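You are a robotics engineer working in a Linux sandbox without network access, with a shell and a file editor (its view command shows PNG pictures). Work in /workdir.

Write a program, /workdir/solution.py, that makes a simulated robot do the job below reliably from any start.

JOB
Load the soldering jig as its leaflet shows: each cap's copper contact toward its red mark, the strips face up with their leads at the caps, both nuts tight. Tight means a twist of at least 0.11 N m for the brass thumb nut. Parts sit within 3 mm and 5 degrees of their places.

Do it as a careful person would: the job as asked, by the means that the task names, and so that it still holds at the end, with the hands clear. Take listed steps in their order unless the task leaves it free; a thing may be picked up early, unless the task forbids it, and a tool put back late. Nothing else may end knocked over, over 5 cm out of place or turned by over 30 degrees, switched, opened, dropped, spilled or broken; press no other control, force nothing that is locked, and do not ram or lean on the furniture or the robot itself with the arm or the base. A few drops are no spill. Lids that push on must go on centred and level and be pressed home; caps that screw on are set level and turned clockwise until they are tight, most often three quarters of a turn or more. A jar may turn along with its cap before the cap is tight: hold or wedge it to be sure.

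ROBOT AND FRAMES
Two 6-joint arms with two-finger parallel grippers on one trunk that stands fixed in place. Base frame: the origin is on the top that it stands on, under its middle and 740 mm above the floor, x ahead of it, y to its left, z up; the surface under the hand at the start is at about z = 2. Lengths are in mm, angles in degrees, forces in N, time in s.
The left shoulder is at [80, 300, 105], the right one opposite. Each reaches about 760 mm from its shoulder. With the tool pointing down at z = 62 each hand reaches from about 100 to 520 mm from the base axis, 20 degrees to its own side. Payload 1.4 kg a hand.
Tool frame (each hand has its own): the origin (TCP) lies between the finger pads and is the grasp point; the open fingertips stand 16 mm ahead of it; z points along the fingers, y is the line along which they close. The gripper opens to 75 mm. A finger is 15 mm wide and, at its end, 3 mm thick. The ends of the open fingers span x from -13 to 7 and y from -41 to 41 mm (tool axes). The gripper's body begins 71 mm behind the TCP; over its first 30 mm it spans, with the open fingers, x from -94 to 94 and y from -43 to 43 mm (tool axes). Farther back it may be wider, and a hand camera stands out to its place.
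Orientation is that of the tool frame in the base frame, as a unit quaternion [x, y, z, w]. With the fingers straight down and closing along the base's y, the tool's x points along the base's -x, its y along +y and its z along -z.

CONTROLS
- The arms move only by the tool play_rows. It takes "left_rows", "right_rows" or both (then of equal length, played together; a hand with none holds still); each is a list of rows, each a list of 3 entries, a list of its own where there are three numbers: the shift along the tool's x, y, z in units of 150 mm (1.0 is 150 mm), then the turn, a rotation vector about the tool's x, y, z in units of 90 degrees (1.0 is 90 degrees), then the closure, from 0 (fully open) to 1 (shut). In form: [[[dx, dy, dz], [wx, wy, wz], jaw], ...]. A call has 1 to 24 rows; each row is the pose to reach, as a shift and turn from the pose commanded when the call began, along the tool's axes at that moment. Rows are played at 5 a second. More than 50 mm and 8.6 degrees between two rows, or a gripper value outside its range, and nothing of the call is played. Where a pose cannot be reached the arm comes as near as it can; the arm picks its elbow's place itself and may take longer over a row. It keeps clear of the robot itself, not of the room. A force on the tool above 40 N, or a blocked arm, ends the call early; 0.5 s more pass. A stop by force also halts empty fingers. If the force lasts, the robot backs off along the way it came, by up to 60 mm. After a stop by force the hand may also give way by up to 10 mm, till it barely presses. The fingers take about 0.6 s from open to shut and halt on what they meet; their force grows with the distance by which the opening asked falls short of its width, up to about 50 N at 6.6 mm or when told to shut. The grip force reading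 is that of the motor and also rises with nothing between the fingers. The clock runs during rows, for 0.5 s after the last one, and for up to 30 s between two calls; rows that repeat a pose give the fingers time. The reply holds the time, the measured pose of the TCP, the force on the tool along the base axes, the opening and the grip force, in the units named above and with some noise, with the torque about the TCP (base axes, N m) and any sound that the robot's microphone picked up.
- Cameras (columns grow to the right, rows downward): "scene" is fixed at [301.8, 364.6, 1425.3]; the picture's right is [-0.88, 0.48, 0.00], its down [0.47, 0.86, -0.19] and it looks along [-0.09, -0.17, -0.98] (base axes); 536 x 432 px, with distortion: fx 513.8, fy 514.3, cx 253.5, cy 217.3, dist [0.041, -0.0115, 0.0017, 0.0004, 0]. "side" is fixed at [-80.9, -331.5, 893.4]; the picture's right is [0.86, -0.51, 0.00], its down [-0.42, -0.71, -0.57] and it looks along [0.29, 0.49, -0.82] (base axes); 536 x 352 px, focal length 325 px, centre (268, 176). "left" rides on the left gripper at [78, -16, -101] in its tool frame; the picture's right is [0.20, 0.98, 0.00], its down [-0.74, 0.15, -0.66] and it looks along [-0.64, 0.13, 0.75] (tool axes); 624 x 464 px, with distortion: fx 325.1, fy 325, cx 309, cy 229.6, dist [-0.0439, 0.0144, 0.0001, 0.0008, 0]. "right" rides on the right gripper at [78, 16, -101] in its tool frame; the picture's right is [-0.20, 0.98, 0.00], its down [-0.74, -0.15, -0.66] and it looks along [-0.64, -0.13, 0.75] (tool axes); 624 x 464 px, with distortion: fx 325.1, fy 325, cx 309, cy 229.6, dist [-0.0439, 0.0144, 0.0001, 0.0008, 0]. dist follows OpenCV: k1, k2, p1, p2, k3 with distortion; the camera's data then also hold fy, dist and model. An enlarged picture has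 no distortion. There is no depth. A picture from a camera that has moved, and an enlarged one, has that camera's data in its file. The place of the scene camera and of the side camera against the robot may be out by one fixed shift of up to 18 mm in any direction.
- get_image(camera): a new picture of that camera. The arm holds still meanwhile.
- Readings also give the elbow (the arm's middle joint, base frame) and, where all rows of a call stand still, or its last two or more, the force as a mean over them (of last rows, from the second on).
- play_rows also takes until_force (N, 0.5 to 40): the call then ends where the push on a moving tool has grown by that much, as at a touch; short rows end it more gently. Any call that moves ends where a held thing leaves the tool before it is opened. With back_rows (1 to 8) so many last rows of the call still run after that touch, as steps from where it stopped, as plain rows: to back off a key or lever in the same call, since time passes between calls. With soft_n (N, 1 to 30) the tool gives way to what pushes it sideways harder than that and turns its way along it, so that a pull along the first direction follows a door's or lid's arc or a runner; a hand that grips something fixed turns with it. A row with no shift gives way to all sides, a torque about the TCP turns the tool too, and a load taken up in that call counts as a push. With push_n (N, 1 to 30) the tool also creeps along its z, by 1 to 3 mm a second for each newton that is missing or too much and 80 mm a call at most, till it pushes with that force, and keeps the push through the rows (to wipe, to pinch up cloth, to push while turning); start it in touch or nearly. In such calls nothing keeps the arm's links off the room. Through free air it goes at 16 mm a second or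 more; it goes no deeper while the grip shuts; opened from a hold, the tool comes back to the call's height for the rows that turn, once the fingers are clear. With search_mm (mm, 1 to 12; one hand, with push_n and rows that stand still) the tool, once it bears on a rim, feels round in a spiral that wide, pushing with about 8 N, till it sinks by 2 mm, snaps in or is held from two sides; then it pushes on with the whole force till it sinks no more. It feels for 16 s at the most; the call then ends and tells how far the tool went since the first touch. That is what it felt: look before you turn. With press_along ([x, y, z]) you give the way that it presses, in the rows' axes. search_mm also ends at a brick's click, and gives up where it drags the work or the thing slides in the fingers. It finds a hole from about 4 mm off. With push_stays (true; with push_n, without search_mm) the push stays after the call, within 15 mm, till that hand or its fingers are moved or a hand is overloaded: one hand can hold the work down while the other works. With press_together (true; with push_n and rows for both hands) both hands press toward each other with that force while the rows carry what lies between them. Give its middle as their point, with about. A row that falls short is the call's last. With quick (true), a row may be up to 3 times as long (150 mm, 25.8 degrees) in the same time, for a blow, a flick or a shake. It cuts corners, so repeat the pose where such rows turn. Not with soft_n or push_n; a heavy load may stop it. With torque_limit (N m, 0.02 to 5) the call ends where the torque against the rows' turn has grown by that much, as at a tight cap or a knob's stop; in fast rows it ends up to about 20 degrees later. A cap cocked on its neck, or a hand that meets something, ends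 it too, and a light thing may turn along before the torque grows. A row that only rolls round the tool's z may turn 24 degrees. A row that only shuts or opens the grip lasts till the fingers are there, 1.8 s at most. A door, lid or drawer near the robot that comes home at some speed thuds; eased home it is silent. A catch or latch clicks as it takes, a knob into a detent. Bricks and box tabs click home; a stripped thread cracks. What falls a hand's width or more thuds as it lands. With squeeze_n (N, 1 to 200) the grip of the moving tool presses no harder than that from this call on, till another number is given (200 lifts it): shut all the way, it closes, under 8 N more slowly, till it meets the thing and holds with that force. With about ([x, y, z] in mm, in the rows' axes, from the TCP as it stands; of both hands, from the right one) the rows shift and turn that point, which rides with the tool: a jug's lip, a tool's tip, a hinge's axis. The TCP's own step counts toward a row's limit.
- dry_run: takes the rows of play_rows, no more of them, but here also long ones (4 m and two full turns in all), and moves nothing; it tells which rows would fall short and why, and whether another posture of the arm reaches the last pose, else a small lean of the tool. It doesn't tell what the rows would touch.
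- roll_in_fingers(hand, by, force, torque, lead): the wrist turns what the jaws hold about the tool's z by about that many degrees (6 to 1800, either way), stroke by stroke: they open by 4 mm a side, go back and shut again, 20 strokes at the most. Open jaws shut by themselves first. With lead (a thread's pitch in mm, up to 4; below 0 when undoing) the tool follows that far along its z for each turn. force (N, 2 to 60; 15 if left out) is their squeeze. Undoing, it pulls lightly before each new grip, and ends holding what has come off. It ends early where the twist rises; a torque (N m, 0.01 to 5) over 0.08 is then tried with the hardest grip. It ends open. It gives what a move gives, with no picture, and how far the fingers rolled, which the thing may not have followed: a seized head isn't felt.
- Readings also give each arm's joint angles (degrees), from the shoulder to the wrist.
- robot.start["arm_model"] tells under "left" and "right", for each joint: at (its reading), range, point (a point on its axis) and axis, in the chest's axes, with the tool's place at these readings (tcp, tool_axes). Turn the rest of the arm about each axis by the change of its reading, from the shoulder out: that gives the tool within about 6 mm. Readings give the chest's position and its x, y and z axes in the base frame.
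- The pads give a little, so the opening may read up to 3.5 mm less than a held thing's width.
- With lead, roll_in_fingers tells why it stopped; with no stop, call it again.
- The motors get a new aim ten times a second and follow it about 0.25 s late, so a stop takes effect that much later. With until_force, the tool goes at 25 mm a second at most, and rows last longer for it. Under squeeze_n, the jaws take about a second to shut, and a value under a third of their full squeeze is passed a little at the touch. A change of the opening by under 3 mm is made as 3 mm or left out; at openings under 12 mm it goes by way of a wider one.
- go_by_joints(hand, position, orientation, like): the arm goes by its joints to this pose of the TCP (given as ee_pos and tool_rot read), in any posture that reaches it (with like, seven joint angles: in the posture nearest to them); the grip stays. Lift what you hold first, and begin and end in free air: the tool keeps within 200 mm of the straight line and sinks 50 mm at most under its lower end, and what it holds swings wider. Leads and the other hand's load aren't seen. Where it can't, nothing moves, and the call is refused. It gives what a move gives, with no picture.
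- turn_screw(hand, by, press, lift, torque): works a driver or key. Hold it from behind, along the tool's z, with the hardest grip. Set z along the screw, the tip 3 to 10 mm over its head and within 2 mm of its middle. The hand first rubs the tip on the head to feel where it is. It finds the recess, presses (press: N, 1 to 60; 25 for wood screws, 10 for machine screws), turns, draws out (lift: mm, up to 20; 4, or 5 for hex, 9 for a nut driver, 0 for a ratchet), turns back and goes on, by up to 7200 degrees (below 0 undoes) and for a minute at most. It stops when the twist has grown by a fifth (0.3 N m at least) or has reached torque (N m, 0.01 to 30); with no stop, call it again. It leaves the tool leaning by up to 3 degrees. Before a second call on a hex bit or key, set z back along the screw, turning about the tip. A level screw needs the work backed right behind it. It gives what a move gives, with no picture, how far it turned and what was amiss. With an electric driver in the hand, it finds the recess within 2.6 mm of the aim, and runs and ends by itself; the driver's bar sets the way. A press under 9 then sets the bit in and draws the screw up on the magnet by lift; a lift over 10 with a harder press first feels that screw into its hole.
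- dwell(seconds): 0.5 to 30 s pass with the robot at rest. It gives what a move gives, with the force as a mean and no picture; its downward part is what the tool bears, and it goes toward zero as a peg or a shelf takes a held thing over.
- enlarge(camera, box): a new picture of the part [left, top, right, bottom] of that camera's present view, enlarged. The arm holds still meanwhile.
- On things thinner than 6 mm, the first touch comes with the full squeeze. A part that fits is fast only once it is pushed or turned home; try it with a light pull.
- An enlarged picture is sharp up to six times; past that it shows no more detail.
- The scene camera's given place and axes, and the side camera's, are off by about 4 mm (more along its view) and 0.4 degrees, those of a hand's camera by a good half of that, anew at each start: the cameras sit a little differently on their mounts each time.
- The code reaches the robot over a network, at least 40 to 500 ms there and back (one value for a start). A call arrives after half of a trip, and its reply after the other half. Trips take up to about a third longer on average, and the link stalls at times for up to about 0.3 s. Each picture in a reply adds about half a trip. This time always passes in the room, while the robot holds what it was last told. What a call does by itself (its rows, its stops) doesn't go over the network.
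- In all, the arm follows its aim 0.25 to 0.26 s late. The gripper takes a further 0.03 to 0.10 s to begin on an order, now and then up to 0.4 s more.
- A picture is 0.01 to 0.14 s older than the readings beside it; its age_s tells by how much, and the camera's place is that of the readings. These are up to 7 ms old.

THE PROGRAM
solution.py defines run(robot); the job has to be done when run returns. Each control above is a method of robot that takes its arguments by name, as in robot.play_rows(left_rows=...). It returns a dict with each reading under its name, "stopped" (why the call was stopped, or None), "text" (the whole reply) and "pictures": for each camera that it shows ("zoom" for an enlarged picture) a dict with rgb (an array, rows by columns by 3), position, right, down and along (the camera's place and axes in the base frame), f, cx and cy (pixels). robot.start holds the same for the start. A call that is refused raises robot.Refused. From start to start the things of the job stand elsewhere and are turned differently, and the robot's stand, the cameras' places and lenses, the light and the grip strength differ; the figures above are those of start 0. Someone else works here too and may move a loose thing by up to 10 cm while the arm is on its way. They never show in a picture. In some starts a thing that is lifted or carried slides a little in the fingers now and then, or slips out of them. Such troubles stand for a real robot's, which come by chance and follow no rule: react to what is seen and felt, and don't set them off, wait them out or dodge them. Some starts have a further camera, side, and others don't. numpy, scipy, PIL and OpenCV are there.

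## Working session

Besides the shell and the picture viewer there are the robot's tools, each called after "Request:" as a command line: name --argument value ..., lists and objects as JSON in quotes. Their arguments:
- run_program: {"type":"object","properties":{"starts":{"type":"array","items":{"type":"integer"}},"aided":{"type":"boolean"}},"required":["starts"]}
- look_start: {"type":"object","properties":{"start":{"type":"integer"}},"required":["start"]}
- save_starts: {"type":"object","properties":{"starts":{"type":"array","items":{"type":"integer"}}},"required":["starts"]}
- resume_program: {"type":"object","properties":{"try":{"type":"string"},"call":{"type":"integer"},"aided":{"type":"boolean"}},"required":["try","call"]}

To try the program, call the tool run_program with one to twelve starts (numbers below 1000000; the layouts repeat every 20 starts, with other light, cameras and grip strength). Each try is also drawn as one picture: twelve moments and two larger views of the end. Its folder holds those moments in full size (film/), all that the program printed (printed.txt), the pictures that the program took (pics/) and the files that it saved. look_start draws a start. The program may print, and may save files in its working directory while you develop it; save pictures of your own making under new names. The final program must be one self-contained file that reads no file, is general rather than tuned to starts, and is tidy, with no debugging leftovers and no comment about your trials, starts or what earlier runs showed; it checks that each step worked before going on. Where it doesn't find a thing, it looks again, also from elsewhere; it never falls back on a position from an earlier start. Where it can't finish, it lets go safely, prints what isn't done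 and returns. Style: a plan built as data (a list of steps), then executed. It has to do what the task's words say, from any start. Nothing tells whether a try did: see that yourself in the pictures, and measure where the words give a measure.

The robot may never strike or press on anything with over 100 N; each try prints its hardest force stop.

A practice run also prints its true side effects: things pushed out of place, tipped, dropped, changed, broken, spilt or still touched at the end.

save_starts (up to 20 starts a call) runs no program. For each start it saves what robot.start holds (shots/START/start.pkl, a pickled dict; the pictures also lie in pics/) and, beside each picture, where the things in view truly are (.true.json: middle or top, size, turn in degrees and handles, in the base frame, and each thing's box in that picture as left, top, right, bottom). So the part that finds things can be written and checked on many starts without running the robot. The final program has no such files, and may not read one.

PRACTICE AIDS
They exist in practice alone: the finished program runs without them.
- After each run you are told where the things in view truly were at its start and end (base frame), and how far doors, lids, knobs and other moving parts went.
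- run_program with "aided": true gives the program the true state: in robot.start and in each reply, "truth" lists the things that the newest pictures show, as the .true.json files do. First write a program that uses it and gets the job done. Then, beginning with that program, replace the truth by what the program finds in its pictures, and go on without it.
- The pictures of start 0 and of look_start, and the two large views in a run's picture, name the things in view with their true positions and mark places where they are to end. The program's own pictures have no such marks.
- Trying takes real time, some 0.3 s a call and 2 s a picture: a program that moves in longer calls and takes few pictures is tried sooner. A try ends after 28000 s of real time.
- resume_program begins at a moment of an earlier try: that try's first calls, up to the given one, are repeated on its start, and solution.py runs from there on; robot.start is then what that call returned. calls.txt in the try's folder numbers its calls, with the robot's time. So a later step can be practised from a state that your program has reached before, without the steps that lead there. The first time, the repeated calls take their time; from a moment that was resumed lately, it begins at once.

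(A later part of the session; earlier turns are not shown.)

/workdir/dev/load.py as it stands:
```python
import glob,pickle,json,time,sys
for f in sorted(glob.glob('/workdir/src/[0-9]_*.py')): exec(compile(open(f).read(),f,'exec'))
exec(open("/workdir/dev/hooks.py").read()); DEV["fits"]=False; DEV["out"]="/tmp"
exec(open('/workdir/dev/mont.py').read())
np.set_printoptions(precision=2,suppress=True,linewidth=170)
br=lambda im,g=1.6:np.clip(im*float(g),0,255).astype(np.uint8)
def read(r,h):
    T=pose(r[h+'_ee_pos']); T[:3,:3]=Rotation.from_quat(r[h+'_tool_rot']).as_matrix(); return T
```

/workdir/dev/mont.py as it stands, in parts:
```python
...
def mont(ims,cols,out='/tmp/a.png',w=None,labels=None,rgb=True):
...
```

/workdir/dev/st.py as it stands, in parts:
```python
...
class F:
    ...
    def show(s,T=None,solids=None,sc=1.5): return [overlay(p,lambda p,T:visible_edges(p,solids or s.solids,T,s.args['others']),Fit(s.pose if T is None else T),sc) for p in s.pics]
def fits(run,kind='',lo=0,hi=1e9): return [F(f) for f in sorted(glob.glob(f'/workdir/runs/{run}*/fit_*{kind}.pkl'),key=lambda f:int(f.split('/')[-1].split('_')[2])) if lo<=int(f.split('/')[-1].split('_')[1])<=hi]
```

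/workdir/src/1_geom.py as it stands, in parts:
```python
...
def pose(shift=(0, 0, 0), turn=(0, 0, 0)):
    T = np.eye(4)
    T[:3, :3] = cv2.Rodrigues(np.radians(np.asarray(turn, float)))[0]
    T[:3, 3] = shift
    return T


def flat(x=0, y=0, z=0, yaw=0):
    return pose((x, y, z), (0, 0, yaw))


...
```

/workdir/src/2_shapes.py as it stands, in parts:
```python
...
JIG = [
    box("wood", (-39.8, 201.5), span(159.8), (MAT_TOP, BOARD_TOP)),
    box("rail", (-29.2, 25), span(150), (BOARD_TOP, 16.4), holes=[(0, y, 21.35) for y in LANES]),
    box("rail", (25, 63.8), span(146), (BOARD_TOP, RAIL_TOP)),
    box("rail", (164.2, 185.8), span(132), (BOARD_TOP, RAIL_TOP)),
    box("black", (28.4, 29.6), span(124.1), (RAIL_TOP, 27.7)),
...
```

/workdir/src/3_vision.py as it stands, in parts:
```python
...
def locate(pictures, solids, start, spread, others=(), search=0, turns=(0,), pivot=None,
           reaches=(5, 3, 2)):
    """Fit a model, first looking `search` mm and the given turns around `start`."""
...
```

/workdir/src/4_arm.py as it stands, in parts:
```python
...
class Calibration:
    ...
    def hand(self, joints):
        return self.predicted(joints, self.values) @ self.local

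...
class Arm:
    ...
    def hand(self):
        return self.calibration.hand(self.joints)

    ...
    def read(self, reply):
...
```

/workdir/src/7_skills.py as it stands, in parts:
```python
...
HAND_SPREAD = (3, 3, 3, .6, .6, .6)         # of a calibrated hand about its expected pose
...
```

```bash
cd /workdir && for s in 0 4; do echo "== $s"; grep "stroke\|^\[.*# \|TROUBLE" runs/027_start$s/notes.txt | sed -n '/run the left/,$p' | cut -c1-230 | sed 's/set()//' | head -64; done
```

```text
== 0
[572  779] # run the left nut down
[580  791]     stroke 0.1 146.3 False [-2.07 -0.5  -0.77] 24.9 [ 3.4 -0.4 -1.2] -0.03 0.07 46.2 {"left joints allow a turn about the tool's z of"} [([259.0, 275.0, 52.0], 165.0, 0, [46.0, 59.0])]
[584  802]     stroke 0.1 146.36 False [-1.89 -0.52 -0.04] 25.0 [ 1.8 -0.3 -0.6] -0.04 0.04 45.79 {"left joints allow a turn about the tool's z of"} [([259.0, 275.0, 52.0], 18.0, 0, [45.0, 59.0])]
[588  814]     stroke 0.1 146.36 False [-1.31 -0.58  0.48] 25.1 [1.4 0.4 0. ] -0.04 0.06 45.39 {"left joints allow a turn about the tool's z of"} [([259.0, 275.0, 52.0], -127.0, 0, [45.0, 58.0])]
[592  825]     stroke 0.1 146.63 False [-1.48 -0.52 -0.35] 25.0 [ 0.8 -1.5  0.3] -0.03 0.06 44.98 {"left joints allow a turn about the tool's z of"} [([259.0, 275.0, 51.0], 88.0, 0, [45.0, 58.0])]
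[596  840]     stroke 0.1 146.63 False [-1.53 -0.45 -0.11] 24.6 [ 3.  -1.3 -0.8] -0.04 0.05 44.57 {"left joints allow a turn about the tool's z of"} [([259.0, 275.0, 51.0], -55.0, 0, [44.0, 57.0])]
[600  855]     stroke 0.1 146.62 False [-2.23 -0.05  0.6 ] 24.6 [ 2.  -1.4  0.2] 0.02 0.02 44.17 {"left joints allow a turn about the tool's z of"} [([259.0, 275.0, 50.0], 158.0, 0, [44.0, 57.0])]
[604  868]     stroke 0.1 146.84 False [-1.85 -0.5  -0.15] 24.6 [ 2.7 -0.2  0.3] 0.02 0.04 43.76 {"left joints allow a turn about the tool's z of"} [([259.0, 275.0, 50.0], 10.0, 0, [43.0, 56.0])]
[608  880]     stroke 0.1 146.79 False [-1.27 -0.57 -0.54] 24.8 [ 1.3 -0.7  0.1] 0.0 0.02 43.35 {"left joints allow a turn about the tool's z of"} [([259.0, 275.0, 50.0], -139.0, 0, [43.0, 56.0])]
[612  893]     stroke 0.1 146.32 False [-2.17  0.   -0.19] 24.8 [ 1.6 -0.3  0.1] -0.01 0.05 42.94 {"left joints allow a turn about the tool's z of"} [([259.0, 275.0, 49.0], 73.0, 0, [43.0, 56.0])]
[616  906]     stroke 0.1 146.42 False [-1.81 -0.21 -0.17] 24.9 [ 3.4  0.3 -0.1] -0.04 0.04 42.54 {"left joints allow a turn about the tool's z of"} [([259.0, 275.0, 49.0], -75.0, 0, [42.0, 55.0])]
[620  919]     stroke 0.1 146.38 False [-1.7  -0.39 -0.04] 25.1 [ 1.3 -0.6  0.5] -0.04 0.03 42.13 {"left joints allow a turn about the tool's z of"} [([259.0, 275.0, 48.0], 139.0, 0, [42.0, 55.0])]
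[624  932]     stroke 0.1 146.58 False [-2.41  0.2  -0.25] 25.1 [-1.3  0.8  0.2] 0.01 0.05 41.72 {"left joints allow a turn about the tool's z of"} [([259.0, 275.0, 48.0], -7.0, 0, [41.0, 54.0])]
[628  946]     stroke 0.1 146.4 False [-1.58 -0.32 -0.07] 24.9 [ 1.6 -0.3 -0.1] -0.02 0.05 41.32 {"left joints allow a turn about the tool's z of"} [([259.0, 275.0, 48.0], -150.0, 0, [41.0, 54.0])]
[632  963]     stroke 0.1 146.8 False [-1.67 -0.34 -0.28] 24.6 [ 2.8 -1.3  1.5] 0.0 0.05 40.91 {"left joints allow a turn about the tool's z of"} [([259.0, 275.0, 47.0], 66.0, 0, [41.0, 54.0])]
[636  982]     stroke 0.1 146.47 False [-1.64 -0.32 -0.12] 24.6 [ 1.1 -1.3  0.7] 0.01 0.09 40.6 {"left joints allow a turn about the tool's z of"} [([259.0, 275.0, 47.0], -81.0, 0, [40.0, 53.0])]
[640 1000]     stroke 0.1 146.48 False [-1.51 -0.42  0.16] 24.6 [ 1.3 -0.8 -0.7] 0.01 0.08 40.6 {"left joints allow a turn about the tool's z of"} [([259.0, 275.0, 46.0], 130.0, 0, [40.0, 53.0])]
[644 1011]     stroke 0.1 49.37 True [-1.68 -0.32 -0.28] 24.8 [2.2 1.2 2.4] 0.02 -0.07 40.6 {"left joints allow a turn about the tool's z of", 'stopped in row 9 (left hand)'} [([259.0, 275.0, 46.0], 80.0, 0, [40.0, 53.0])]
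[648 1014] # run the right nut down and tighten it
[655 1031]     stroke 0.1 146.61 False [ 0.06 -0.08  0.59] 25.2 [-0.9 -2.8  2.6] -0.01 0.06 46.2 {"left joints allow a turn about the tool's z of"} [([260.0, 5.0, 57.0], 93.0, 2, [50.0, 64.0])]
[659 1042] TROUBLE nut the left arm stopped: stopped in row 4 (left hand): the held thing left the tool; the commanded pose is now the measured one
[673 1066]     stroke 0.1 130.33 True [-0.79 -0.6   0.22] 24.6 [-1.5  3.8 -0.6] -0.03 -0.02 45.79 {'stopped in row 22 (left hand)', "left joints allow a turn about the tool's z of"} [([259.0, 5.0, 57.0], -24.0, 1, [50.0, 64.0])]
[677 1075] TROUBLE nut the left arm stopped: stopped in row 1 (left hand): the held thing left the tool; the commanded pose is now the measured one
[691 1100]     stroke 0.1 130.73 True [-0.15 -0.66  0.35] 25.2 [-1.9  3.1  0.4] 0.0 -0.03 45.43 {'stopped in row 22 (left hand)', "left joints allow a turn about the tool's z of"} [([259.0, 5.0, 57.0], -161.0, 1, [51.0, 64.0])]
[695 1108] TROUBLE nut the fingers missed the nut
    if worker.stroke(arm, nut, yaws, 20, SNUG) < np.inf and nut.pose[2, 3] < BAR_TOP + 2.5:
  File "solution.py", line 1624, in stroke
== 4
[587  837] # run the left nut down
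[595  854]     stroke 0.1 146.62 False [-1.61 -1.42 -0.75] 24.6 [ 2.7 -2.  -0.8] -0.02 0.09 46.2 {"left joints allow a turn about the tool's z of"} [([259.0, 275.0, 52.0], 65.0, 0, [46.0, 59.0])]
[599  868]     stroke 0.1 146.72 False [-1.5  -1.48 -0.41] 24.5 [ 1.4 -0.9  1.1] -0.03 0.08 45.79 {"left joints allow a turn about the tool's z of"} [([259.0, 275.0, 52.0], -82.0, 0, [45.0, 59.0])]
[603  879]     stroke 0.1 146.87 False [-1.04 -1.77 -0.8 ] 24.6 [ 1.6 -2.   0.6] 0.01 0.09 45.39 {"left joints allow a turn about the tool's z of"} [([259.0, 275.0, 52.0], 129.0, 0, [45.0, 58.0])]
[607  893]     stroke 0.1 146.61 False [-1.1  -1.75 -0.32] 24.6 [ 2.1 -1.3 -0.5] -0.04 0.03 44.98 {"left joints allow a turn about the tool's z of"} [([259.0, 275.0, 51.0], -20.0, 0, [45.0, 58.0])]
[611  904]     stroke 0.1 146.99 False [-1.34 -1.1  -1.1 ] 24.8 [ 0.9 -2.5 -0.4] 0.06 0.06 44.57 {"left joints allow a turn about the tool's z of"} [([259.0, 275.0, 51.0], -168.0, 0, [44.0, 57.0])]
[616  918]     stroke 0.1 146.99 False [-1.09 -1.59 -1.23] 24.9 [ 0.2 -0.4 -0.1] -0.01 0.03 44.16 {"left joints allow a turn about the tool's z of"} [([259.0, 275.0, 50.0], 43.0, 0, [44.0, 57.0])]
[621  930]     stroke 0.1 146.94 False [-1.16 -1.56 -0.93] 25.1 [ 2.4 -0.1  1.1] 0.0 0.05 43.75 {"left joints allow a turn about the tool's z of"} [([259.0, 275.0, 50.0], -104.0, 0, [43.0, 56.0])]
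[626  943]     stroke 0.1 146.99 False [-1.21 -1.58 -1.18] 25.1 [ 2.1 -2.   0.8] -0.05 0.04 43.35 {"left joints allow a turn about the tool's z of"} [([259.0, 275.0, 50.0], 109.0, 0, [43.0, 56.0])]
[631  958]     stroke 0.1 146.62 False [-1.4  -1.35 -1.02] 25.1 [-0.1 -1.6  0.7] -0.03 0.05 42.94 {"left joints allow a turn about the tool's z of"} [([259.0, 275.0, 49.0], -36.0, 0, [43.0, 56.0])]
[635  973]     stroke 0.1 147.08 False [-1.1  -1.46 -1.63] 24.6 [-0.7 -0.6 -0.7] -0.02 0.02 42.53 {"left joints allow a turn about the tool's z of"} [([259.0, 275.0, 49.0], -177.0, 0, [42.0, 55.0])]
[640  989]     stroke 0.1 146.58 False [-1.05 -1.74 -1.19] 24.5 [ 2.2 -2.   0.2] 0.01 0.06 42.12 {"left joints allow a turn about the tool's z of"} [([259.0, 275.0, 48.0], 37.0, 0, [42.0, 55.0])]
[644 1000]     stroke 0.1 147.15 False [-1.2  -1.66 -0.84] 24.6 [-0.2  0.1  0.3] 0.04 0.01 41.71 {"left joints allow a turn about the tool's z of"} [([259.0, 275.0, 48.0], -111.0, 0, [41.0, 54.0])]
[649 1013]     stroke 0.1 146.63 False [-1.05 -0.7  -1.72] 24.6 [ 2.7 -1.4  0.8] -0.02 0.05 41.31 {"left joints allow a turn about the tool's z of"} [([259.0, 275.0, 48.0], 99.0, 0, [41.0, 54.0])]
[653 1028]     stroke 0.1 146.98 False [-1.29 -1.21 -1.06] 24.6 [ 2.6 -0.9  0.2] 0.01 0.09 40.9 {"left joints allow a turn about the tool's z of"} [([259.0, 275.0, 47.0], -50.0, 0, [41.0, 54.0])]
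[658 1042]     stroke 0.1 147.14 False [-1.23 -1.5  -1.32] 24.6 [ 2.9 -1.8 -0.2] -0.07 0.05 40.6 {"left joints allow a turn about the tool's z of"} [([259.0, 275.0, 47.0], 160.0, 0, [40.0, 53.0])]
[663 1054]     stroke 0.1 66.06 True [ 2.19 -0.43 -1.19] 25.1 [2.3 1.1 1.8] 0.01 -0.06 40.6 {"left joints allow a turn about the tool's z of", 'stopped in row 13 (left hand)'} [([259.0, 275.0, 47.0], 99.0, 0, [40.0, 53.0])]
[667 1058] # run the right nut down and tighten it
[674 1072]     stroke 0.1 146.5 False [0.9  1.25 0.18] 25.1 [-0.1 -2.7  0.7] 0.0 0.04 46.2 {"left joints allow a turn about the tool's z of"} [([259.0, 5.0, 54.0], -85.0, 0, [48.0, 61.0])]
[678 1084]     stroke 0.1 146.51 False [ 1.04  1.49 -0.29] 25.1 [ 1.2 -0.9  0.3] -0.05 0.03 45.79 {"left joints allow a turn about the tool's z of"} [([259.0, 5.0, 54.0], 128.0, 1, [47.0, 61.0])]
[682 1095]     stroke 0.1 146.74 False [0.77 0.6  0.14] 24.6 [ 0.9 -2.4  0.1] -0.04 0.05 45.39 {"left joints allow a turn about the tool's z of"} [([259.0, 4.0, 55.0], -15.0, 1, [48.0, 62.0])]
[686 1106]     stroke 0.1 146.18 False [ 0.91  1.07 -0.11] 24.5 [ 1.1 -3.4  1.9] -0.04 0.01 44.98 {"left joints allow a turn about the tool's z of"} [([259.0, 5.0, 54.0], -161.0, 1, [47.0, 61.0])]
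[690 1117]     stroke 0.1 146.62 False [ 1.4   1.09 -0.08] 24.6 [ 1.9 -4.1 -0.2] 0.0 0.03 44.57 {"left joints allow a turn about the tool's z of"} [([259.0, 5.0, 55.0], 52.0, 1, [48.0, 62.0])]
[694 1129]     stroke 0.1 146.86 False [ 0.48  0.59 -0.13] 24.6 [ 2.3 -3.2 -0.2] -0.07 0.05 44.17 {"left joints allow a turn about the tool's z of"} [([259.0, 5.0, 55.0], -101.0, 2, [47.0, 62.0])]
[698 1142]     stroke 0.1 146.74 False [0.83 1.03 0.18] 24.6 [ 1.5 -2.8  0.3] -0.03 0.0 43.76 {"left joints allow a turn about the tool's z of"} [([259.0, 5.0, 54.0], 113.0, 1, [47.0, 61.0])]
[702 1156]     stroke 0.1 146.27 False [ 0.16  0.92 -0.47] 24.9 [ 0.4 -2.8 -0.3] -0.03 0.09 43.35 {"left joints allow a turn about the tool's z of"} [([259.0, 5.0, 53.0], -34.0, 0, [46.0, 59.0])]
[706 1172]     stroke 0.1 146.28 False [ 0.51  1.01 -0.68] 25.1 [ 1.1 -2.2 -0.4] -0.01 0.07 42.94 {"left joints allow a turn about the tool's z of"} [([259.0, 5.0, 52.0], -180.0, 0, [46.0, 59.0])]
[710 1189]     stroke 0.1 146.26 False [ 0.61  1.25 -1.22] 25.1 [ 1.2 -3.7 -0.1] -0.04 0.09 42.54 {"left joints allow a turn about the tool's z of"} [([259.0, 5.0, 52.0], 35.0, 0, [45.0, 58.0])]
[714 1205]     stroke 0.1 146.63 False [ 0.58  1.44 -1.14] 24.9 [ 0.1 -0.9  0.3] -0.01 0.07 42.13 {"left joints allow a turn about the tool's z of"} [([259.0, 5.0, 51.0], -108.0, 0, [45.0, 58.0])]
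[718 1214]     stroke 0.1 12.9 True [-0.47  0.47 -0.89] 24.6 [ 2.8 -1.7  3.2] -0.03 -0.13 41.72 {"left joints allow a turn about the tool's z of", 'stopped in row 4 (left hand)'} [([259.0, 5.0, 51.0], -120.0, 0, [45.0, 58.0])]
[723 1226]     stroke 0.2 16.36 False [-0.83  0.17 -0.36] 24.8 [-1.9  3.7 -0.1] -0.02 0.08 41.69 {"left joints allow a turn about the tool's z of"} [([259.0, 5.0, 51.0], -135.0, 0, [45.0, 58.0])]
[727 1239]     stroke 0.2 16.13 False [-0.54  0.37 -0.71] 24.1 [-2.   0.1 -0.7] -0.03 0.07 41.64 {"left joints allow a turn about the tool's z of"} [([259.0, 5.0, 51.0], -151.0, 0, [45.0, 58.0])]
[731 1251]     stroke 0.2 16.25 False [-1.3   0.35 -0.12] 24.8 [0.2 0.8 0.1] -0.01 0.05 41.6 {"left joints allow a turn about the tool's z of"} [([259.0, 5.0, 51.0], -167.0, 0, [45.0, 58.0])]
[735 1264]     stroke 0.2 16.48 False [-1.33  0.22 -0.08] 24.1 [ 2.7 -3.3  0.7] -0.08 0.06 41.55 {"left joints allow a turn about the tool's z of"} [([259.0, 5.0, 51.0], 178.0, 0, [45.0, 58.0])]
[739 1278]     stroke 0.1 146.03 False [0.65 1.4  0.14] 25.1 [-1.1 -1.1  0. ] 0.0 0.12 41.51 {"left joints allow a turn about the tool's z of"} [([259.0, 5.0, 51.0], 34.0, 0, [44.0, 57.0])]
[743 1293]     stroke 0.1 115.19 True [ 0.12  0.82 -0.67] 24.5 [-1.4  4.1 -0.8] -0.02 -0.12 41.1 {"left joints allow a turn about the tool's z of", 'stopped in row 19 (left hand)'} [([259.0, 5.0, 51.0], -71.0, 0, [44.0, 57.0])]
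[748 1314]     stroke 0.2 16.37 False [-0.75  0.71 -0.5 ] 24.4 [-3.3  2.2  0.2] -0.02 0.04 40.78 {"left joints allow a turn about the tool's z of"} [([259.0, 5.0, 50.0], -87.0, 0, [44.0, 57.0])]
[752 1330]     stroke 0.2 16.59 False [-0.56  0.35 -0.11] 24.6 [-4.2  3.3 -0.1] -0.06 0.07 40.74 {"left joints allow a turn about the tool's z of"} [([259.0, 5.0, 50.0], -103.0, 0, [44.0, 57.0])]
[756 1351]     stroke 0.2 16.47 False [-0.78  0.39 -0.29] 24.2 [-3.6  2.6  0.1] -0.04 0.08 40.69 {"left joints allow a turn about the tool's z of"} [([259.0, 5.0, 50.0], -119.0, 0, [44.0, 57.0])]
[760 1365]     stroke 0.2 16.24 False [-1.09  0.77 -0.66] 24.8 [-3.1  2.6 -0.2] 0.03 0.06 40.64 {"left joints allow a turn about the tool's z of"} [([259.0, 5.0, 50.0], -135.0, 0, [44.0, 57.0])]
[764 1372]     stroke 0.1 17.76 True [ 0.89 -0.25  0.79] 24.5 [ 3.1 -3.1  3.7] -0.05 -0.09 40.6 {"left joints allow a turn about the tool's z of", 'stopped in row 5 (left hand)'} [([259.0, 5.0, 50.0], -153.0, 0, [44.0, 57.0])]
[769 1387]     stroke 0.2 16.14 False [-1.02  0.39 -0.58] 24.8 [-2.4  1.3  0.1] -0.02 0.07 40.6 {"left joints allow a turn about the tool's z of"} [([259.0, 5.0, 50.0], -168.0, 0, [44.0, 57.0])]
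[773 1406]     stroke 0.2 16.47 False [-1.24  0.97 -0.68] 24.2 [-4.2  3.2 -0.2] -0.06 0.08 40.6 {"left joints allow a turn about the tool's z of"} [([259.0, 5.0, 50.0], 177.0, 0, [44.0, 57.0])]
[777 1420]     stroke 0.2 16.13 False [-0.68  0.49 -0.3 ] 24.6 [-4.6  3.9  0.2] -0.01 0.17 40.6 {"left joints allow a turn about the tool's z of"} [([259.0, 5.0, 50.0], 161.0, 0, [44.0, 57.0])]
[781 1437]     stroke 0.2 16.25 False [-0.74  0.05 -0.5 ] 24.2 [-0.2 -0.1 -0.1] -0.04 0.11 40.6 {"left joints allow a turn about the tool's z of"} [([259.0, 5.0, 50.0], 148.0, 0, [44.0, 57.0])]
[785 1446]     stroke 0.1 36.89 True [0.93 0.17 0.18] 24.9 [ 3.  -2.2  3. ] -0.04 -0.09 40.6 {"left joints allow a turn about the tool's z of", 'stopped in row 9 (left hand)'} [([259.0, 5.0, 50.0], 120.0, 0, [44.0, 57.0])]
[790 1463]     stroke 0.2 16.36 False [-1.69  0.71 -0.09] 24.8 [-2.9  3.9 -0.1] -0.06 0.11 40.6 {"left joints allow a turn about the tool's z of"} [([259.0, 5.0, 50.0], 106.0, 0, [44.0, 57.0])]
[794 1481]     stroke 0.2 16.36 False [-1.04  0.42 -0.53] 24.1 [-3.6  3.8  0. ] -0.02 0.08 40.6 {"left joints allow a turn about the tool's z of"} [([259.0, 5.0, 50.0], 90.0, 0, [43.0, 56.0])]
[798 1496]     stroke 0.2 16.23 False [-1.29  0.37  0.37] 24.8 [ 0.5 -1.6  1.4] 0.0 0.06 40.6 {"left joints allow a turn about the tool's z of"} [([259.0, 5.0, 50.0], 74.0, 0, [43.0, 56.0])]
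[802 1515]     stroke 0.2 16.25 False [-1.49  0.61 -0.59] 24.1 [-4.   3.4 -0.3] -0.08 0.02 40.6 {"left joints allow a turn about the tool's z of"} [([259.0, 5.0, 50.0], 59.0, 0, [43.0, 56.0])]
[806 1524]     stroke 0.1 49.91 True [ 1.13  0.42 -0.55] 24.5 [ 3.9 -3.2  4.2] -0.06 -0.16 40.6 {"left joints allow a turn about the tool's z of", 'stopped in row 10 (left hand)'} [([259.0, 5.0, 50.0], 24.0, 0, [43.0, 56.0])]
[809 1527] TROUBLE nut a nut does not get tight
[823 1547]     stroke 0.1 3.1 True [ 0.16  1.1  -0.42] 25.1 [ 3.7 -2.8  3.3] -0.02 -0.13 40.6 {"left joints allow a turn about the tool's z of", 'stopped in row 3 (left hand)'} [([259.0, 5.0, 50.0], 23.0, 0, [43.0, 56.0])]
[828 1562]     stroke 0.2 16.24 False [-1.01  0.88 -0.22] 24.6 [-0.3  0.4  0.7] -0.01 0.08 40.6 {"left joints allow a turn about the tool's z of"} [([259.0, 5.0, 50.0], 7.0, 0, [43.0, 56.0])]
[832 1579]     stroke 0.2 16.13 False [-0.78  1.25 -0.66] 24.5 [-3.4  3.6 -0.3] -0.05 0.08 40.6 {"left joints allow a turn about the tool's z of"} [([259.0, 5.0, 50.0], -8.0, 0, [43.0, 56.0])]
[836 1589]     stroke 0.2 6.08 True [-1.65  0.75 -0.95] 24.6 [0.2 0.  0.8] 0.0 0.02 40.6 {"left joints allow a turn about the tool's z of", 'stopped in row 11 (left hand)'} [([259.0, 5.0, 50.0], -14.0, 0, [43.0, 56.0])]
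[841 1608]     stroke 0.2 15.65 False [-1.01  1.35 -0.23] 24.2 [ 2.  -3.7  2.8] -0.04 0.12 40.6 {"left joints allow a turn about the tool's z of"} [([259.0, 5.0, 50.0], -29.0, 0, [43.0, 56.0])]
[845 1616]     stroke 0.1 14.87 True [ 1.91  0.63 -0.53] 24.5 [0.1 2.6 0.6] -0.05 -0.11 40.6 {"left joints allow a turn about the tool's z of", 'stopped in row 4 (left hand)'} [([259.0, 5.0, 50.0], -30.0, 0, [43.0, 56.0])]
[850 1631]     stroke 0.2 16.47 False [-0.99  0.93 -0.29] 24.8 [ 1.1 -0.5 -0.3] -0.06 0.08 40.6 {"left joints allow a turn about the tool's z of"} [([259.0, 5.0, 50.0], -46.0, 0, [43.0, 56.0])]
[854 1645]     stroke 0.2 11.14 True [-1.9   1.32 -1.07] 24.4 [-0.1 -0.1  0.7] -0.02 0.02 40.6 {"left joints allow a turn about the tool's z of", 'stopped in row 17 (left hand)'} [([259.0, 5.0, 50.0], -56.0, 0, [43.0, 56.0])]
[859 1653]     stroke 0.2 1.26 True [-0.96  0.72 -0.22] 24.6 [ 0.4  0.1 -0.3] -0.04 0.05 40.6 {"left joints allow a turn about the tool's z of", 'stopped in row 4 (left hand)'} [([259.0, 5.0, 50.0], -57.0, 0, [43.0, 56.0])]
[863 1656] # tighten the left nut
[870 1678]     stroke 0.2 13.74 True [ 1.06 -0.12 -0.02] 24.1 [ 2.5 -0.7  0.9] -0.01 -0.02 40.6 {"left joints allow a turn about the tool's z of", 'stopped in row 20 (left hand)'} [([259.0, 275.0, 47.0], 108.0, 0, [40.0, 53.0])]
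[875 1686]     stroke 0.2 0.74 True [ 0.68  0.6  -0.04] 24.8 [-0.2 -0.4  1.3] -0.1 0.04 40.6 {"left joints allow a turn about the tool's z of", 'stopped in row 4 (left hand)'} [([259.0, 275.0, 47.0], 108.0, 0, [40.0, 53.0])]
```

```bash
cd /workdir && for s in 2 7; do echo "== $s"; grep -v "spotted" runs/027_start$s/notes.txt | head -32 | cut -c1-200; done; echo == 14; grep -v "spotted\|settle" runs/027_start14/notes.txt | head -62 | cut -c1-200
```

```text
== 2
[0    0] # find the parts and calibrate
[4    5] fingertips left [-1.33  0.87  3.69] 0.95
[8    9] fingertips right [-1.51 -0.28 -0.39] 0.95
[10   11] jig [253.76 173.8    2.37] [-0.29  0.25  0.24] 0.93
[10   13] leaflet [284. -28.] -1.76 0.88
[34   37]     route 22.46 240 115
[37   42]     jig seen [ -1.29 -21.96  -3.48] [-1.32  0.53 -0.54] 0.94 799
[37   43]     route 88.04 None 115
[40   47]     jig seen [-0.25  1.35 -1.35] [ 0.34 -0.82 -0.1 ] 0.95 651
[40   47]     route 34.11 None 115
[42   51]     jig seen [0.48 1.32 1.93] [ 0.17  0.33 -0.18] 0.92 490
[42   51]     route 72.28 None 115
[44   55]     jig seen [-0.11  2.46 -1.12] [ 0.92 -0.12 -0.51] 0.83 401
[44   55]     route 36.53 None 115
[46   58]     jig seen [-3.35 -2.03 -3.37] [-0.16 -0.16  0.08] 0.84 655
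[47   60]     route 37.38 None 45
[50   65]     route 62.47 None 115
[52   71]     jig seen [ -4.64 -19.2    1.9 ] [-2.32 -1.11 -1.91] 0.83 810
[52   71]     route 47.93 None 115
[54   75]     jig seen [-6.31  4.62  1.79] [ 0.65 -1.61  0.59] 0.87 443
[54   75]     route 30.34 None 115
[57   80]     jig seen [-0.15 -3.16  1.22] [-0.93 -0.1  -0.15] 0.83 470
[57   80]     route 31.91 None 115
[59   84]     jig seen [-1.87 -1.59 -0.42] [ 0.2   0.22 -0.27] 0.9 428
[59   84]     route -1.86 240 140
[59   84] Traceback (most recent call last):
  File "solution.py", line 1862, in run
    step(w, *arguments)
    ~~~~^^^^^^^^^^^^^^^
  File "solution.py", line 1653, in get_ready
    worker.calibrate(arm)
    ~~~~~~~~~~~~~~~~^^^^^
== 7
[0    0] # find the parts and calibrate
[4    4] fingertips left [-3.73  2.13  1.94] 1.0
[8    8] fingertips right [-1.28  1.18  0.78] 1.0
[10   10] jig [253.2    1.03  14.3 ] [-0.09  0.32 -0.02] 0.82
[10   10] leaflet [281.  32.] -0.02 0.87
[34   31]     route 68.92 None 115
[37   36]     jig seen [-3.8  14.54  0.29] [ 0.39 -1.45  2.37] 0.91 844
[37   36]     route 110.31 None 115
[39   39]     jig seen [-1.53 -1.34  2.56] [ 0.92 -0.98  0.31] 0.85 365
[39   39]     route 45.26 None 115
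[41   43]     jig seen [-0.54  1.11 -6.06] [-0.89 -0.35  0.34] 0.86 602
[41   43]     route 41.88 None 115
[44   47]     jig seen [-0.6   2.43 -0.84] [-0.82 -0.56 -0.19] 0.85 616
[44   47]     route 55.48 None 115
[47   53]     jig seen [0.2  1.36 2.08] [ 0.3 -0.4  0. ] 0.82 653
[48   54]     route 70.76 None 45
[51   59]     route 68.96 None 115
[54   65]     jig seen [-2.38 -4.09  4.76] [-2.12 -3.72 -5.45] 0.85 809
[54   65]     route 111.16 None 115
[56   68]     jig seen [-9.47  3.    0.54] [-0.67 -0.95  1.47] 0.65 285
[56   68]     route 33.21 None 115
[58   72]     jig seen [-11.96  42.84  -1.97] [ 1.03  0.69 -0.67] 0.88 302
[58   72]     route -1.0 240 140
[58   72] Traceback (most recent call last):
  File "solution.py", line 1862, in run
    step(w, *arguments)
    ~~~~^^^^^^^^^^^^^^^
  File "solution.py", line 1653, in get_ready
    worker.calibrate(arm)
    ~~~~~~~~~~~~~~~~^^^^^
  File "solution.py", line 1393, in calibrate
    self.travel(arm, hand, heights=(115, 140))
== 14
[0    0] # find the parts and calibrate
[4    4] fingertips left [ 0.04 -2.31 -4.59] 1.0
[8    9] fingertips right [-0.7   0.63 -1.37] 0.98
[10   12] jig [264.25  20.62  12.01] [-0.41  0.18 -0.18] 0.77
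[10   13] leaflet [281.  12.] 1.82 0.89
[34   35]     route 70.16 None 115
[37   43]     jig seen [  3.51 -24.47  -1.31] [ 0.35  1.87 -2.23] 0.96 847
[37   43]     route 100.39 None 115
[39   46]     jig seen [ 7.63 -3.65  0.84] [ 1.71 -0.26 -0.54] 0.95 544
[39   46]     route 102.9 None 115
[42   51]     jig seen [ 2.74 -1.5  -0.82] [-0.47  0.54 -0.  ] 0.84 667
[42   51]     route 35.94 None 115
[45   57]     jig seen [-0.37 -0.68 -2.3 ] [-0.52  0.12 -0.08] 0.84 616
[45   57]     route 30.55 None 115
[48   62]     jig seen [-3.38 -0.09 -0.33] [-0.03 -0.07  0.32] 0.89 842
[49   64]     route 30.89 None 45
[52   68]     route 71.09 None 115
[55   74]     jig seen [  8.08 -41.19  -2.35] [ 1.33 -0.45 -0.38] 0.56 515
[55   74]     route 58.42 None 115
[57   78]     jig seen [ 15.61 -79.86   0.42] [ 2.05  2.67 -0.39] 0.61 190
[57   78]     route 57.39 None 115
[59   82]     jig seen [-8.2  47.24  2.5 ] [-2.12 -1.08 -0.43] 0.64 276
[59   82]     route 107.14 None 115
[62   87]     jig NOT seen [3.84 4.97 1.72] [ 1.09 -0.67  0.35] 0.52 317
[62   87]     route 32.72 None 115
[65   92]     jig seen [  6.96  33.76 -12.87] [ 0.16 -1.9   0.41] 0.93 594
[65   93]     route 36.43 None 115
[68   98]     jig seen [-23.66  12.11   3.41] [-1.89 -0.98  0.05] 0.87 559
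[68   99] == checkpoint 68 find the parts and calibrate
[68   99] # set the caps in their pockets
[68   99]     route 70.61 None 45
[92  122] move cap 0 left 0.5 [ 43.66 311.15   2.59] 26 [0. 0.]
[94  124]     route 38.27 None 45
[96  127]     looked cap [-1.84  3.54  1.13] [ 0.01 -0.13 -0.33] 0.86 108
[99  129]     looked cap [-1.17  0.46 -1.12] [0.03 0.19 0.53] 0.83 248
[102  133]     at grasp [-0.1   0.53  1.52] [-0.05  0.    0.02] [-0.93  0.34  1.2 ]
[103  134]     gripped 25.7 26.5 [-0.14  0.39  1.95] [ 0.18 -0.06 -0.1 ]
[104  136]     route 39.11 None 85
[107  144]     jig NOT seen [ 1.21 -1.83  2.49] [0.3  0.98 0.54] 0.21 162
[108  145]     held [-0.81  0.28  1.93] [-0.58 -0.65 -0.08] 0.65 174
[110  150]       down 1.2 -0.76 [-1.96  2.45 -0.37]
[111  151]       down 2.4 0.16 [ 0.05 -0.02  1.09]
[112  152]       down 3.6 0.59 [ 0.13 -0.06  1.36]
[113  154]       down 4.8 0.76 [-0.09  0.    1.27]
[114  156]       down 6.0 0.39 [-0.09  0.34  1.07]
[115  157]       down 7.2 -0.41 [ 0.13 -0.02  1.35]
[116  158]       down 8.4 0.3 [ 0.39 -0.56  3.64]
[116  158] TROUBLE cap the jig was not felt where it was seen
[117  160]     route 30.32 None 85
[120  169]       down 1.5 -1.73 [0.28 0.38 0.59]
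[121  170]       down 3.0 -1.09 [1.19 0.4  0.52]
[122  171]       down 4.5 -1.06 [1.25 0.29 0.84]
[123  174]       down 6.0 0.09 [0.08 0.79 0.93]
[124  175]       down 7.5 -0.52 [-0.25  0.12  1.33]
[125  176]       down 9.0 -0.4 [ 0.05 -0.42  4.28]
[126  178]       down 10.5 0.9 [ 0.36 -0.55  7.7 ]
[130  183]     route 53.89 None 45
[153  201] == checkpoint 153 cap
[153  201] move cap 0 left 1.33 [142.41 287.47   2.28] 26 [0. 0.]
[155  203]     route 38.51 None 45
[158  207]     looked cap [-14.94  -1.49  -2.12] [-0.06 -0.12  0.02] 0.83 117
[161  209]     looked cap [-1.04 -1.31 -1.95] [-0.54  0.85  0.31] 0.84 271
```

```bash
cd /workdir && for s in 0 2 4 5 7 8 10 14 16 17; do echo -n "$s: "; grep "fingertips" runs/027_start$s/notes.txt | cut -d']' -f2- | tr '\n' ' '; echo; done
```

```text
0:  fingertips left [-0.29  1.67  3.53] 0.95  fingertips right [ 0.06  1.   -0.97] 1.0 
2:  fingertips left [-1.33  0.87  3.69] 0.95  fingertips right [-1.51 -0.28 -0.39] 0.95 
4:  fingertips left [ 3.33 -0.73  0.43] 1.0  fingertips right [-0.74 -1.95  2.12] 1.0 
5:  fingertips left [-1.47 -0.21 -2.51] 1.0  fingertips right [-1.54 -0.27  1.22] 1.0 
7:  fingertips left [-3.73  2.13  1.94] 1.0  fingertips right [-1.28  1.18  0.78] 1.0 
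8:  fingertips left [-0.62 -0.66  3.48] 0.94  fingertips right [ 1.05 -0.03 -1.45] 1.0 
10:  fingertips left [-0.42  1.29  1.76] 1.0  fingertips right [ 2.95  1.93 -1.49] 1.0 
14:  fingertips left [ 0.04 -2.31 -4.59] 1.0  fingertips right [-0.7   0.63 -1.37] 0.98 
16:  fingertips left [2.84 2.44 1.98] 1.0  fingertips right [ 0.6  -1.39 -0.79] 1.0 
17:  fingertips left [-1.91 -0.22 -0.27] 1.0  fingertips right [ 0.98 -0.63 -0.07] 1.0 
```

```bash
cd /workdir && cat > /tmp/t2.py <<'EOF'
exec(open('dev/st.py').read())
ims=[];lab=[]
for run,lo,hi in (('027_start14',55,68),('027_start7',54,58),('027_start2',52,59)):
    fs=fits(run,'JIG',lo,hi)
    by={}
    for f in fs: by.setdefault(f.n,[]).append(f)
    for n,g in by.items():
        print(run,n,[(round(f.share,2),(inv(g[0].pose)@f.pose)[:3,3].round().tolist()) for f in g])
        f=max(g,key=lambda f:f.share); ims+=f.show(sc=1); lab.append(f'{run[9:]} {n} {f.share:.2f}')
mont(ims[:12],4,w=460,labels=lab)
EOF
OPENBLAS_NUM_THREADS=1 python3 /tmp/t2.py
```

```text
027_start14 55 [(0.5, [0.0, 0.0, 0.0]), (0.41, [0.0, -52.0, -0.0]), (0.56, [-0.0, 52.0, 0.0])]
027_start14 57 [(0.56, [0.0, 0.0, 0.0]), (0.6, [1.0, -53.0, 3.0]), (0.61, [-0.0, 52.0, -1.0])]
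027_start14 59 [(0.47, [0.0, 0.0, 0.0]), (0.64, [0.0, -51.0, -2.0]), (0.38, [0.0, 52.0, 0.0])]
027_start14 62 [(0.52, [0.0, -0.0, 0.0]), (0.48, [0.0, -51.0, -0.0]), (0.48, [-0.0, 51.0, 1.0])]
027_start14 65 [(0.72, [0.0, 0.0, 0.0]), (0.93, [0.0, -52.0, -0.0]), (0.6, [-0.0, 52.0, 0.0])]
027_start14 68 [(0.87, [0.0, 0.0, -0.0]), (0.68, [0.0, -52.0, 0.0]), (0.7, [0.0, 52.0, 0.0])]
027_start7 54 [(0.85, [0.0, 0.0, -0.0]), (0.74, [0.0, -52.0, -0.0]), (0.78, [0.0, 52.0, -0.0])]
027_start7 56 [(0.65, [-0.0, 0.0, -0.0]), (0.52, [-0.0, -55.0, -2.0]), (0.53, [-1.0, 49.0, -2.0])]
027_start7 58 [(0.86, [0.0, 0.0, -0.0]), (0.88, [0.0, -52.0, 0.0]), (0.73, [0.0, 52.0, 0.0])]
027_start2 52 [(0.83, [0.0, -0.0, 0.0]), (0.52, [-0.0, -52.0, 0.0]), (0.65, [-0.0, 52.0, 0.0])]
027_start2 54 [(0.87, [0.0, 0.0, 0.0]), (0.65, [-0.0, -52.0, 0.0]), (0.6, [-0.0, 52.0, 0.0])]
027_start2 57 [(0.83, [0.0, 0.0, -0.0]), (0.7, [-0.0, -52.0, -0.0]), (0.57, [0.0, 52.0, 0.0])]
027_start2 59 [(0.9, [0.0, -0.0, 0.0]), (0.56, [0.0, -52.0, -0.0]), (0.71, [0.0, 53.0, -0.0])]
```

View /tmp/a.png

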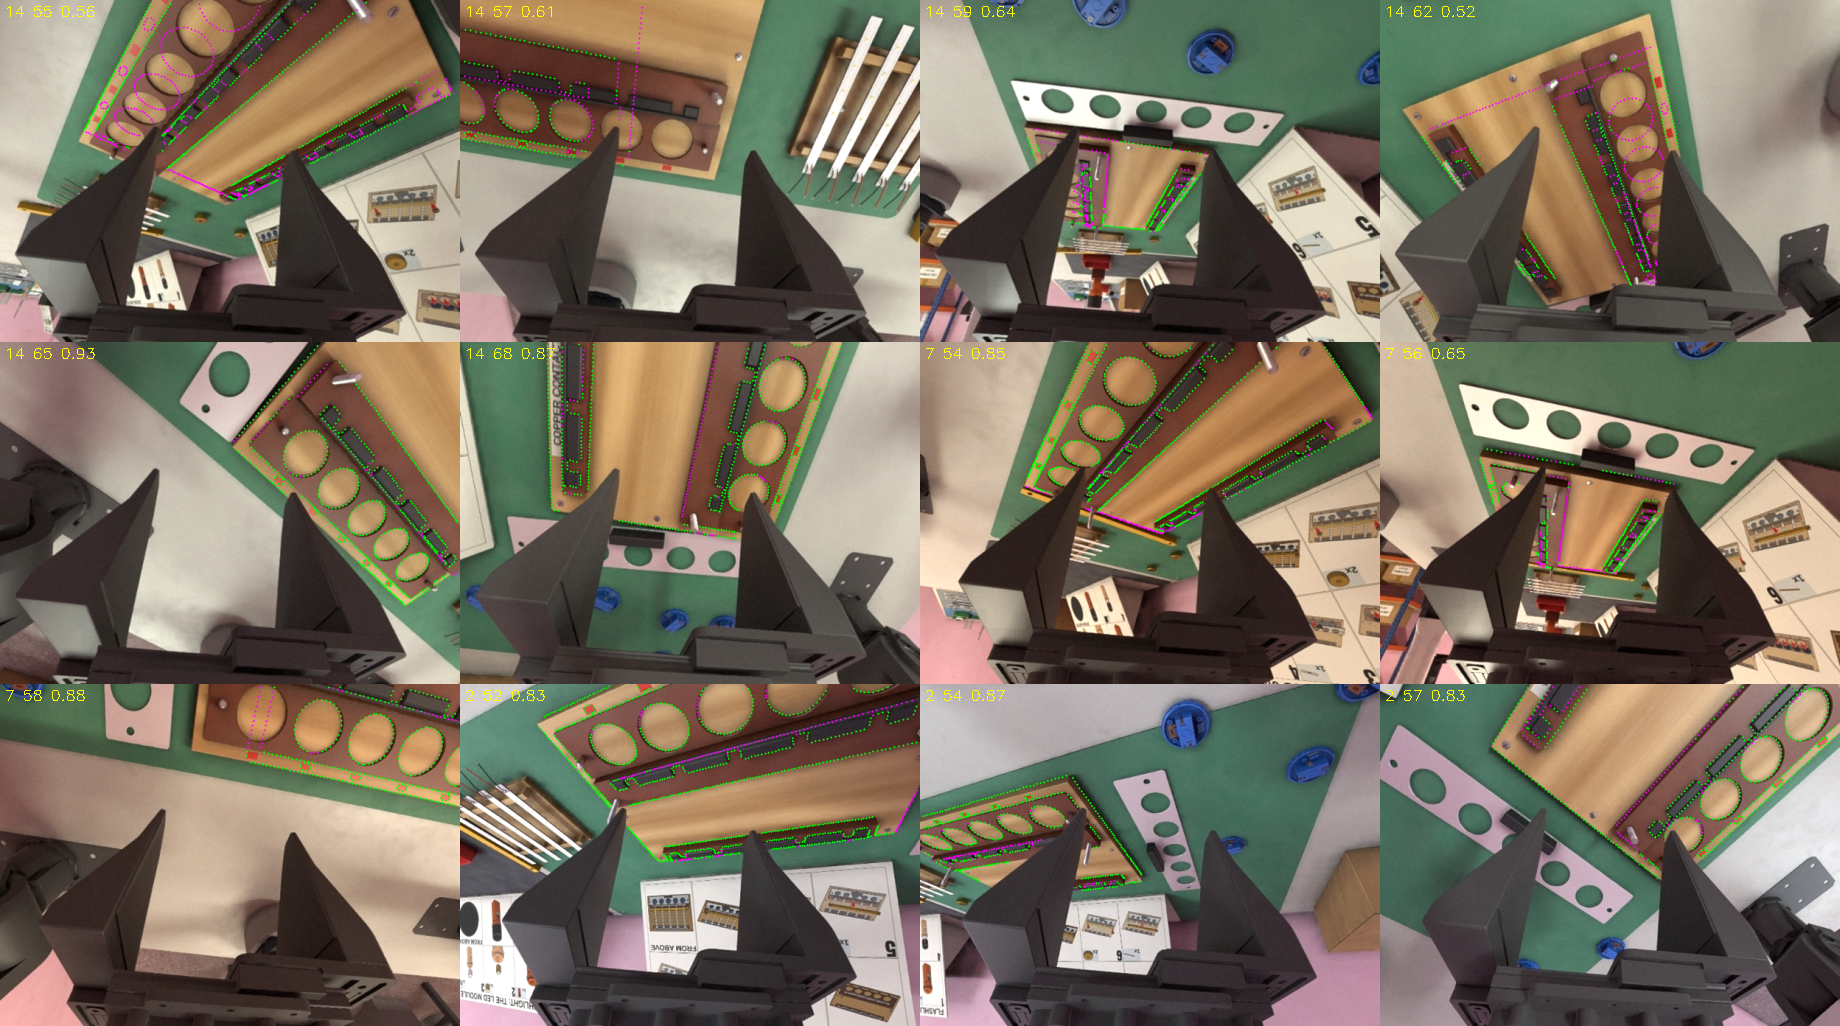

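```bash
cd /workdir && cat > /tmp/t3.py <<'EOF'
exec(open('dev/st.py').read())
import random
rng=np.random.default_rng(int(sys.argv[1]))
def score(f): return f.matched*(2-1/max(f.share,.01))
def multi(f,start,hand,pic,doubt,shifts,search,turns):
    return [locate([pic],JIG,start@flat(y=y),np.multiply(HAND_SPREAD,doubt),f.args['others'],search=search,turns=turns,pivot=hand,reaches=(10,6,4,2)) for y in shifts]
for run in sys.argv[2:]:
    fs=[f for f in fits(run,'JIG',30,70) if f.args['search']==45]
    for f in fs:
        pic=f.pics[0]; hand=f.args['pivot']; t0=time.time()
        c=multi(f,f.args['start'],hand,pic,9,range(-60,61,15),25,(-4,0,4))
        ref=max(c,key=score); out=[]
        for k in range(4):
            D=hand@pose(rng.normal(0,(10,14,6)),rng.normal(0,2.2,3))@inv(hand)
            c=multi(f,D@ref.pose,hand,pic,9,range(-45,46,15),25,(-4,0,4))
            b=max(c,key=score); ok=[norm((x.pose-ref.pose)[:3,3])<3 for x in c]
            wrong=[x for x,o in zip(c,ok) if not o]
            out.append('%s%d/%.2f(w%.2f)'%('' if norm((b.pose-ref.pose)[:3,3])<3 else 'BAD',sum(ok),b.share,max([x.share for x in wrong]+[0])))
        print(run,f.n,'%.2f %d'%(ref.share,ref.matched),*out,'%.0fs'%(time.time()-t0),flush=True)
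EOF
export OPENBLAS_NUM_THREADS=1; (python3 /tmp/t3.py 1 027_start0 027_start2 027_start4 027_start5 027_start7 026_start1 > /tmp/o1.txt 2>&1 & python3 /tmp/t3.py 2 027_start8 027_start10 027_start14 027_start16 027_start17 026_start4 > /tmp/o2.txt 2>&1; wait); cat /tmp/o1.txt /tmp/o2.txt
```

```text
027_start0 37 0.94 764 2/0.94(w0.76) 2/0.94(w0.76) 2/0.94(w0.76) 1/0.94(w0.76) 6s
027_start0 54 0.88 692 2/0.89(w0.62) BAD0/0.39(w0.39) 1/0.89(w0.53) 2/0.89(w0.58) 7s
027_start2 37 0.95 806 2/0.95(w0.74) 1/0.95(w0.68) 2/0.95(w0.74) 3/0.95(w0.74) 6s
027_start2 52 0.84 814 2/0.84(w0.57) 2/0.84(w0.60) 4/0.84(w0.65) 3/0.84(w0.65) 8s
027_start4 37 0.91 833 2/0.91(w0.78) 2/0.91(w0.78) 3/0.91(w0.78) 3/0.91(w0.78) 6s
027_start4 54 0.83 727 BAD0/0.23(w0.23) 1/0.83(w0.60) 3/0.83(w0.61) BAD0/0.40(w0.40) 7s
027_start4 56 0.74 342 BAD1/0.86(w0.86) BAD0/0.86(w0.86) BAD1/0.86(w0.86) BAD1/0.86(w0.86) 4s
027_start5 37 0.92 843 2/0.92(w0.70) 3/0.92(w0.72) 3/0.92(w0.79) 2/0.92(w0.79) 7s
027_start5 54 0.83 737 BAD0/0.24(w0.24) 2/0.84(w0.35) 1/0.84(w0.59) 2/0.83(w0.68) 7s
027_start5 56 0.69 317 2/0.68(w0.56) BAD1/0.61(w0.61) 2/0.68(w0.56) 2/0.68(w0.58) 4s
027_start7 37 0.92 844 4/0.92(w0.79) 2/0.92(w0.72) 3/0.92(w0.79) 3/0.92(w0.78) 7s
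027_start7 54 0.85 802 3/0.85(w0.78) BAD1/0.42(w0.42) 2/0.85(w0.78) 2/0.85(w0.74) 7s
026_start1 36 0.95 859 2/0.95(w0.72) 1/0.95(w0.79) 2/0.95(w0.79) 3/0.95(w0.79) 7s
026_start1 50 0.78 699 3/0.86(w0.75) 1/0.86(w0.67) 2/0.86(w0.76) 2/0.86(w0.75) 7s
027_start8 37 0.91 847 1/0.91(w0.78) 2/0.91(w0.79) 4/0.91(w0.71) 2/0.91(w0.72) 7s
027_start8 53 0.90 733 BAD0/0.59(w0.59) 2/0.90(w0.65) 3/0.90(w0.65) 2/0.90(w0.65) 7s
027_start10 37 0.91 798 2/0.91(w0.64) 2/0.91(w0.73) 2/0.91(w0.72) BAD0/0.35(w0.35) 6s
027_start10 54 0.86 785 2/0.86(w0.58) 2/0.86(w0.71) 2/0.86(w0.64) 2/0.86(w0.72) 7s
027_start14 37 0.96 847 4/0.96(w0.76) 3/0.96(w0.75) 3/0.96(w0.75) 3/0.96(w0.76) 7s
027_start14 55 0.92 876 2/0.92(w0.70) 3/0.92(w0.79) 1/0.92(w0.79) 3/0.92(w0.79) 8s
027_start16 37 0.88 727 2/0.88(w0.73) 3/0.88(w0.73) 2/0.88(w0.72) 1/0.72(w0.72) 6s
027_start16 52 0.70 643 2/0.71(w0.59) 2/0.69(w0.58) 1/0.70(w0.38) 2/0.61(w0.59) 7s
027_start17 37 0.93 842 2/0.93(w0.78) 2/0.93(w0.78) 2/0.93(w0.78) 2/0.93(w0.78) 7s
027_start17 56 0.91 853 1/0.91(w0.46) 1/0.91(w0.31) BAD1/0.80(w0.80) 2/0.91(w0.80) 8s
027_start17 58 0.91 368 3/0.91(w0.70) BAD0/0.73(w0.73) 2/0.91(w0.72) 2/0.91(w0.69) 4s
026_start4 36 0.91 835 2/0.91(w0.78) 3/0.91(w0.78) 2/0.91(w0.78) 1/0.91(w0.78) 7s
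026_start4 52 0.84 728 2/0.84(w0.57) 3/0.84(w0.70) 3/0.84(w0.70) 2/0.84(w0.58) 7s
026_start4 54 0.76 346 BAD0/0.87(w0.87) BAD0/0.87(w0.87) BAD0/0.87(w0.87) BAD0/0.39(w0.39) 4s
```

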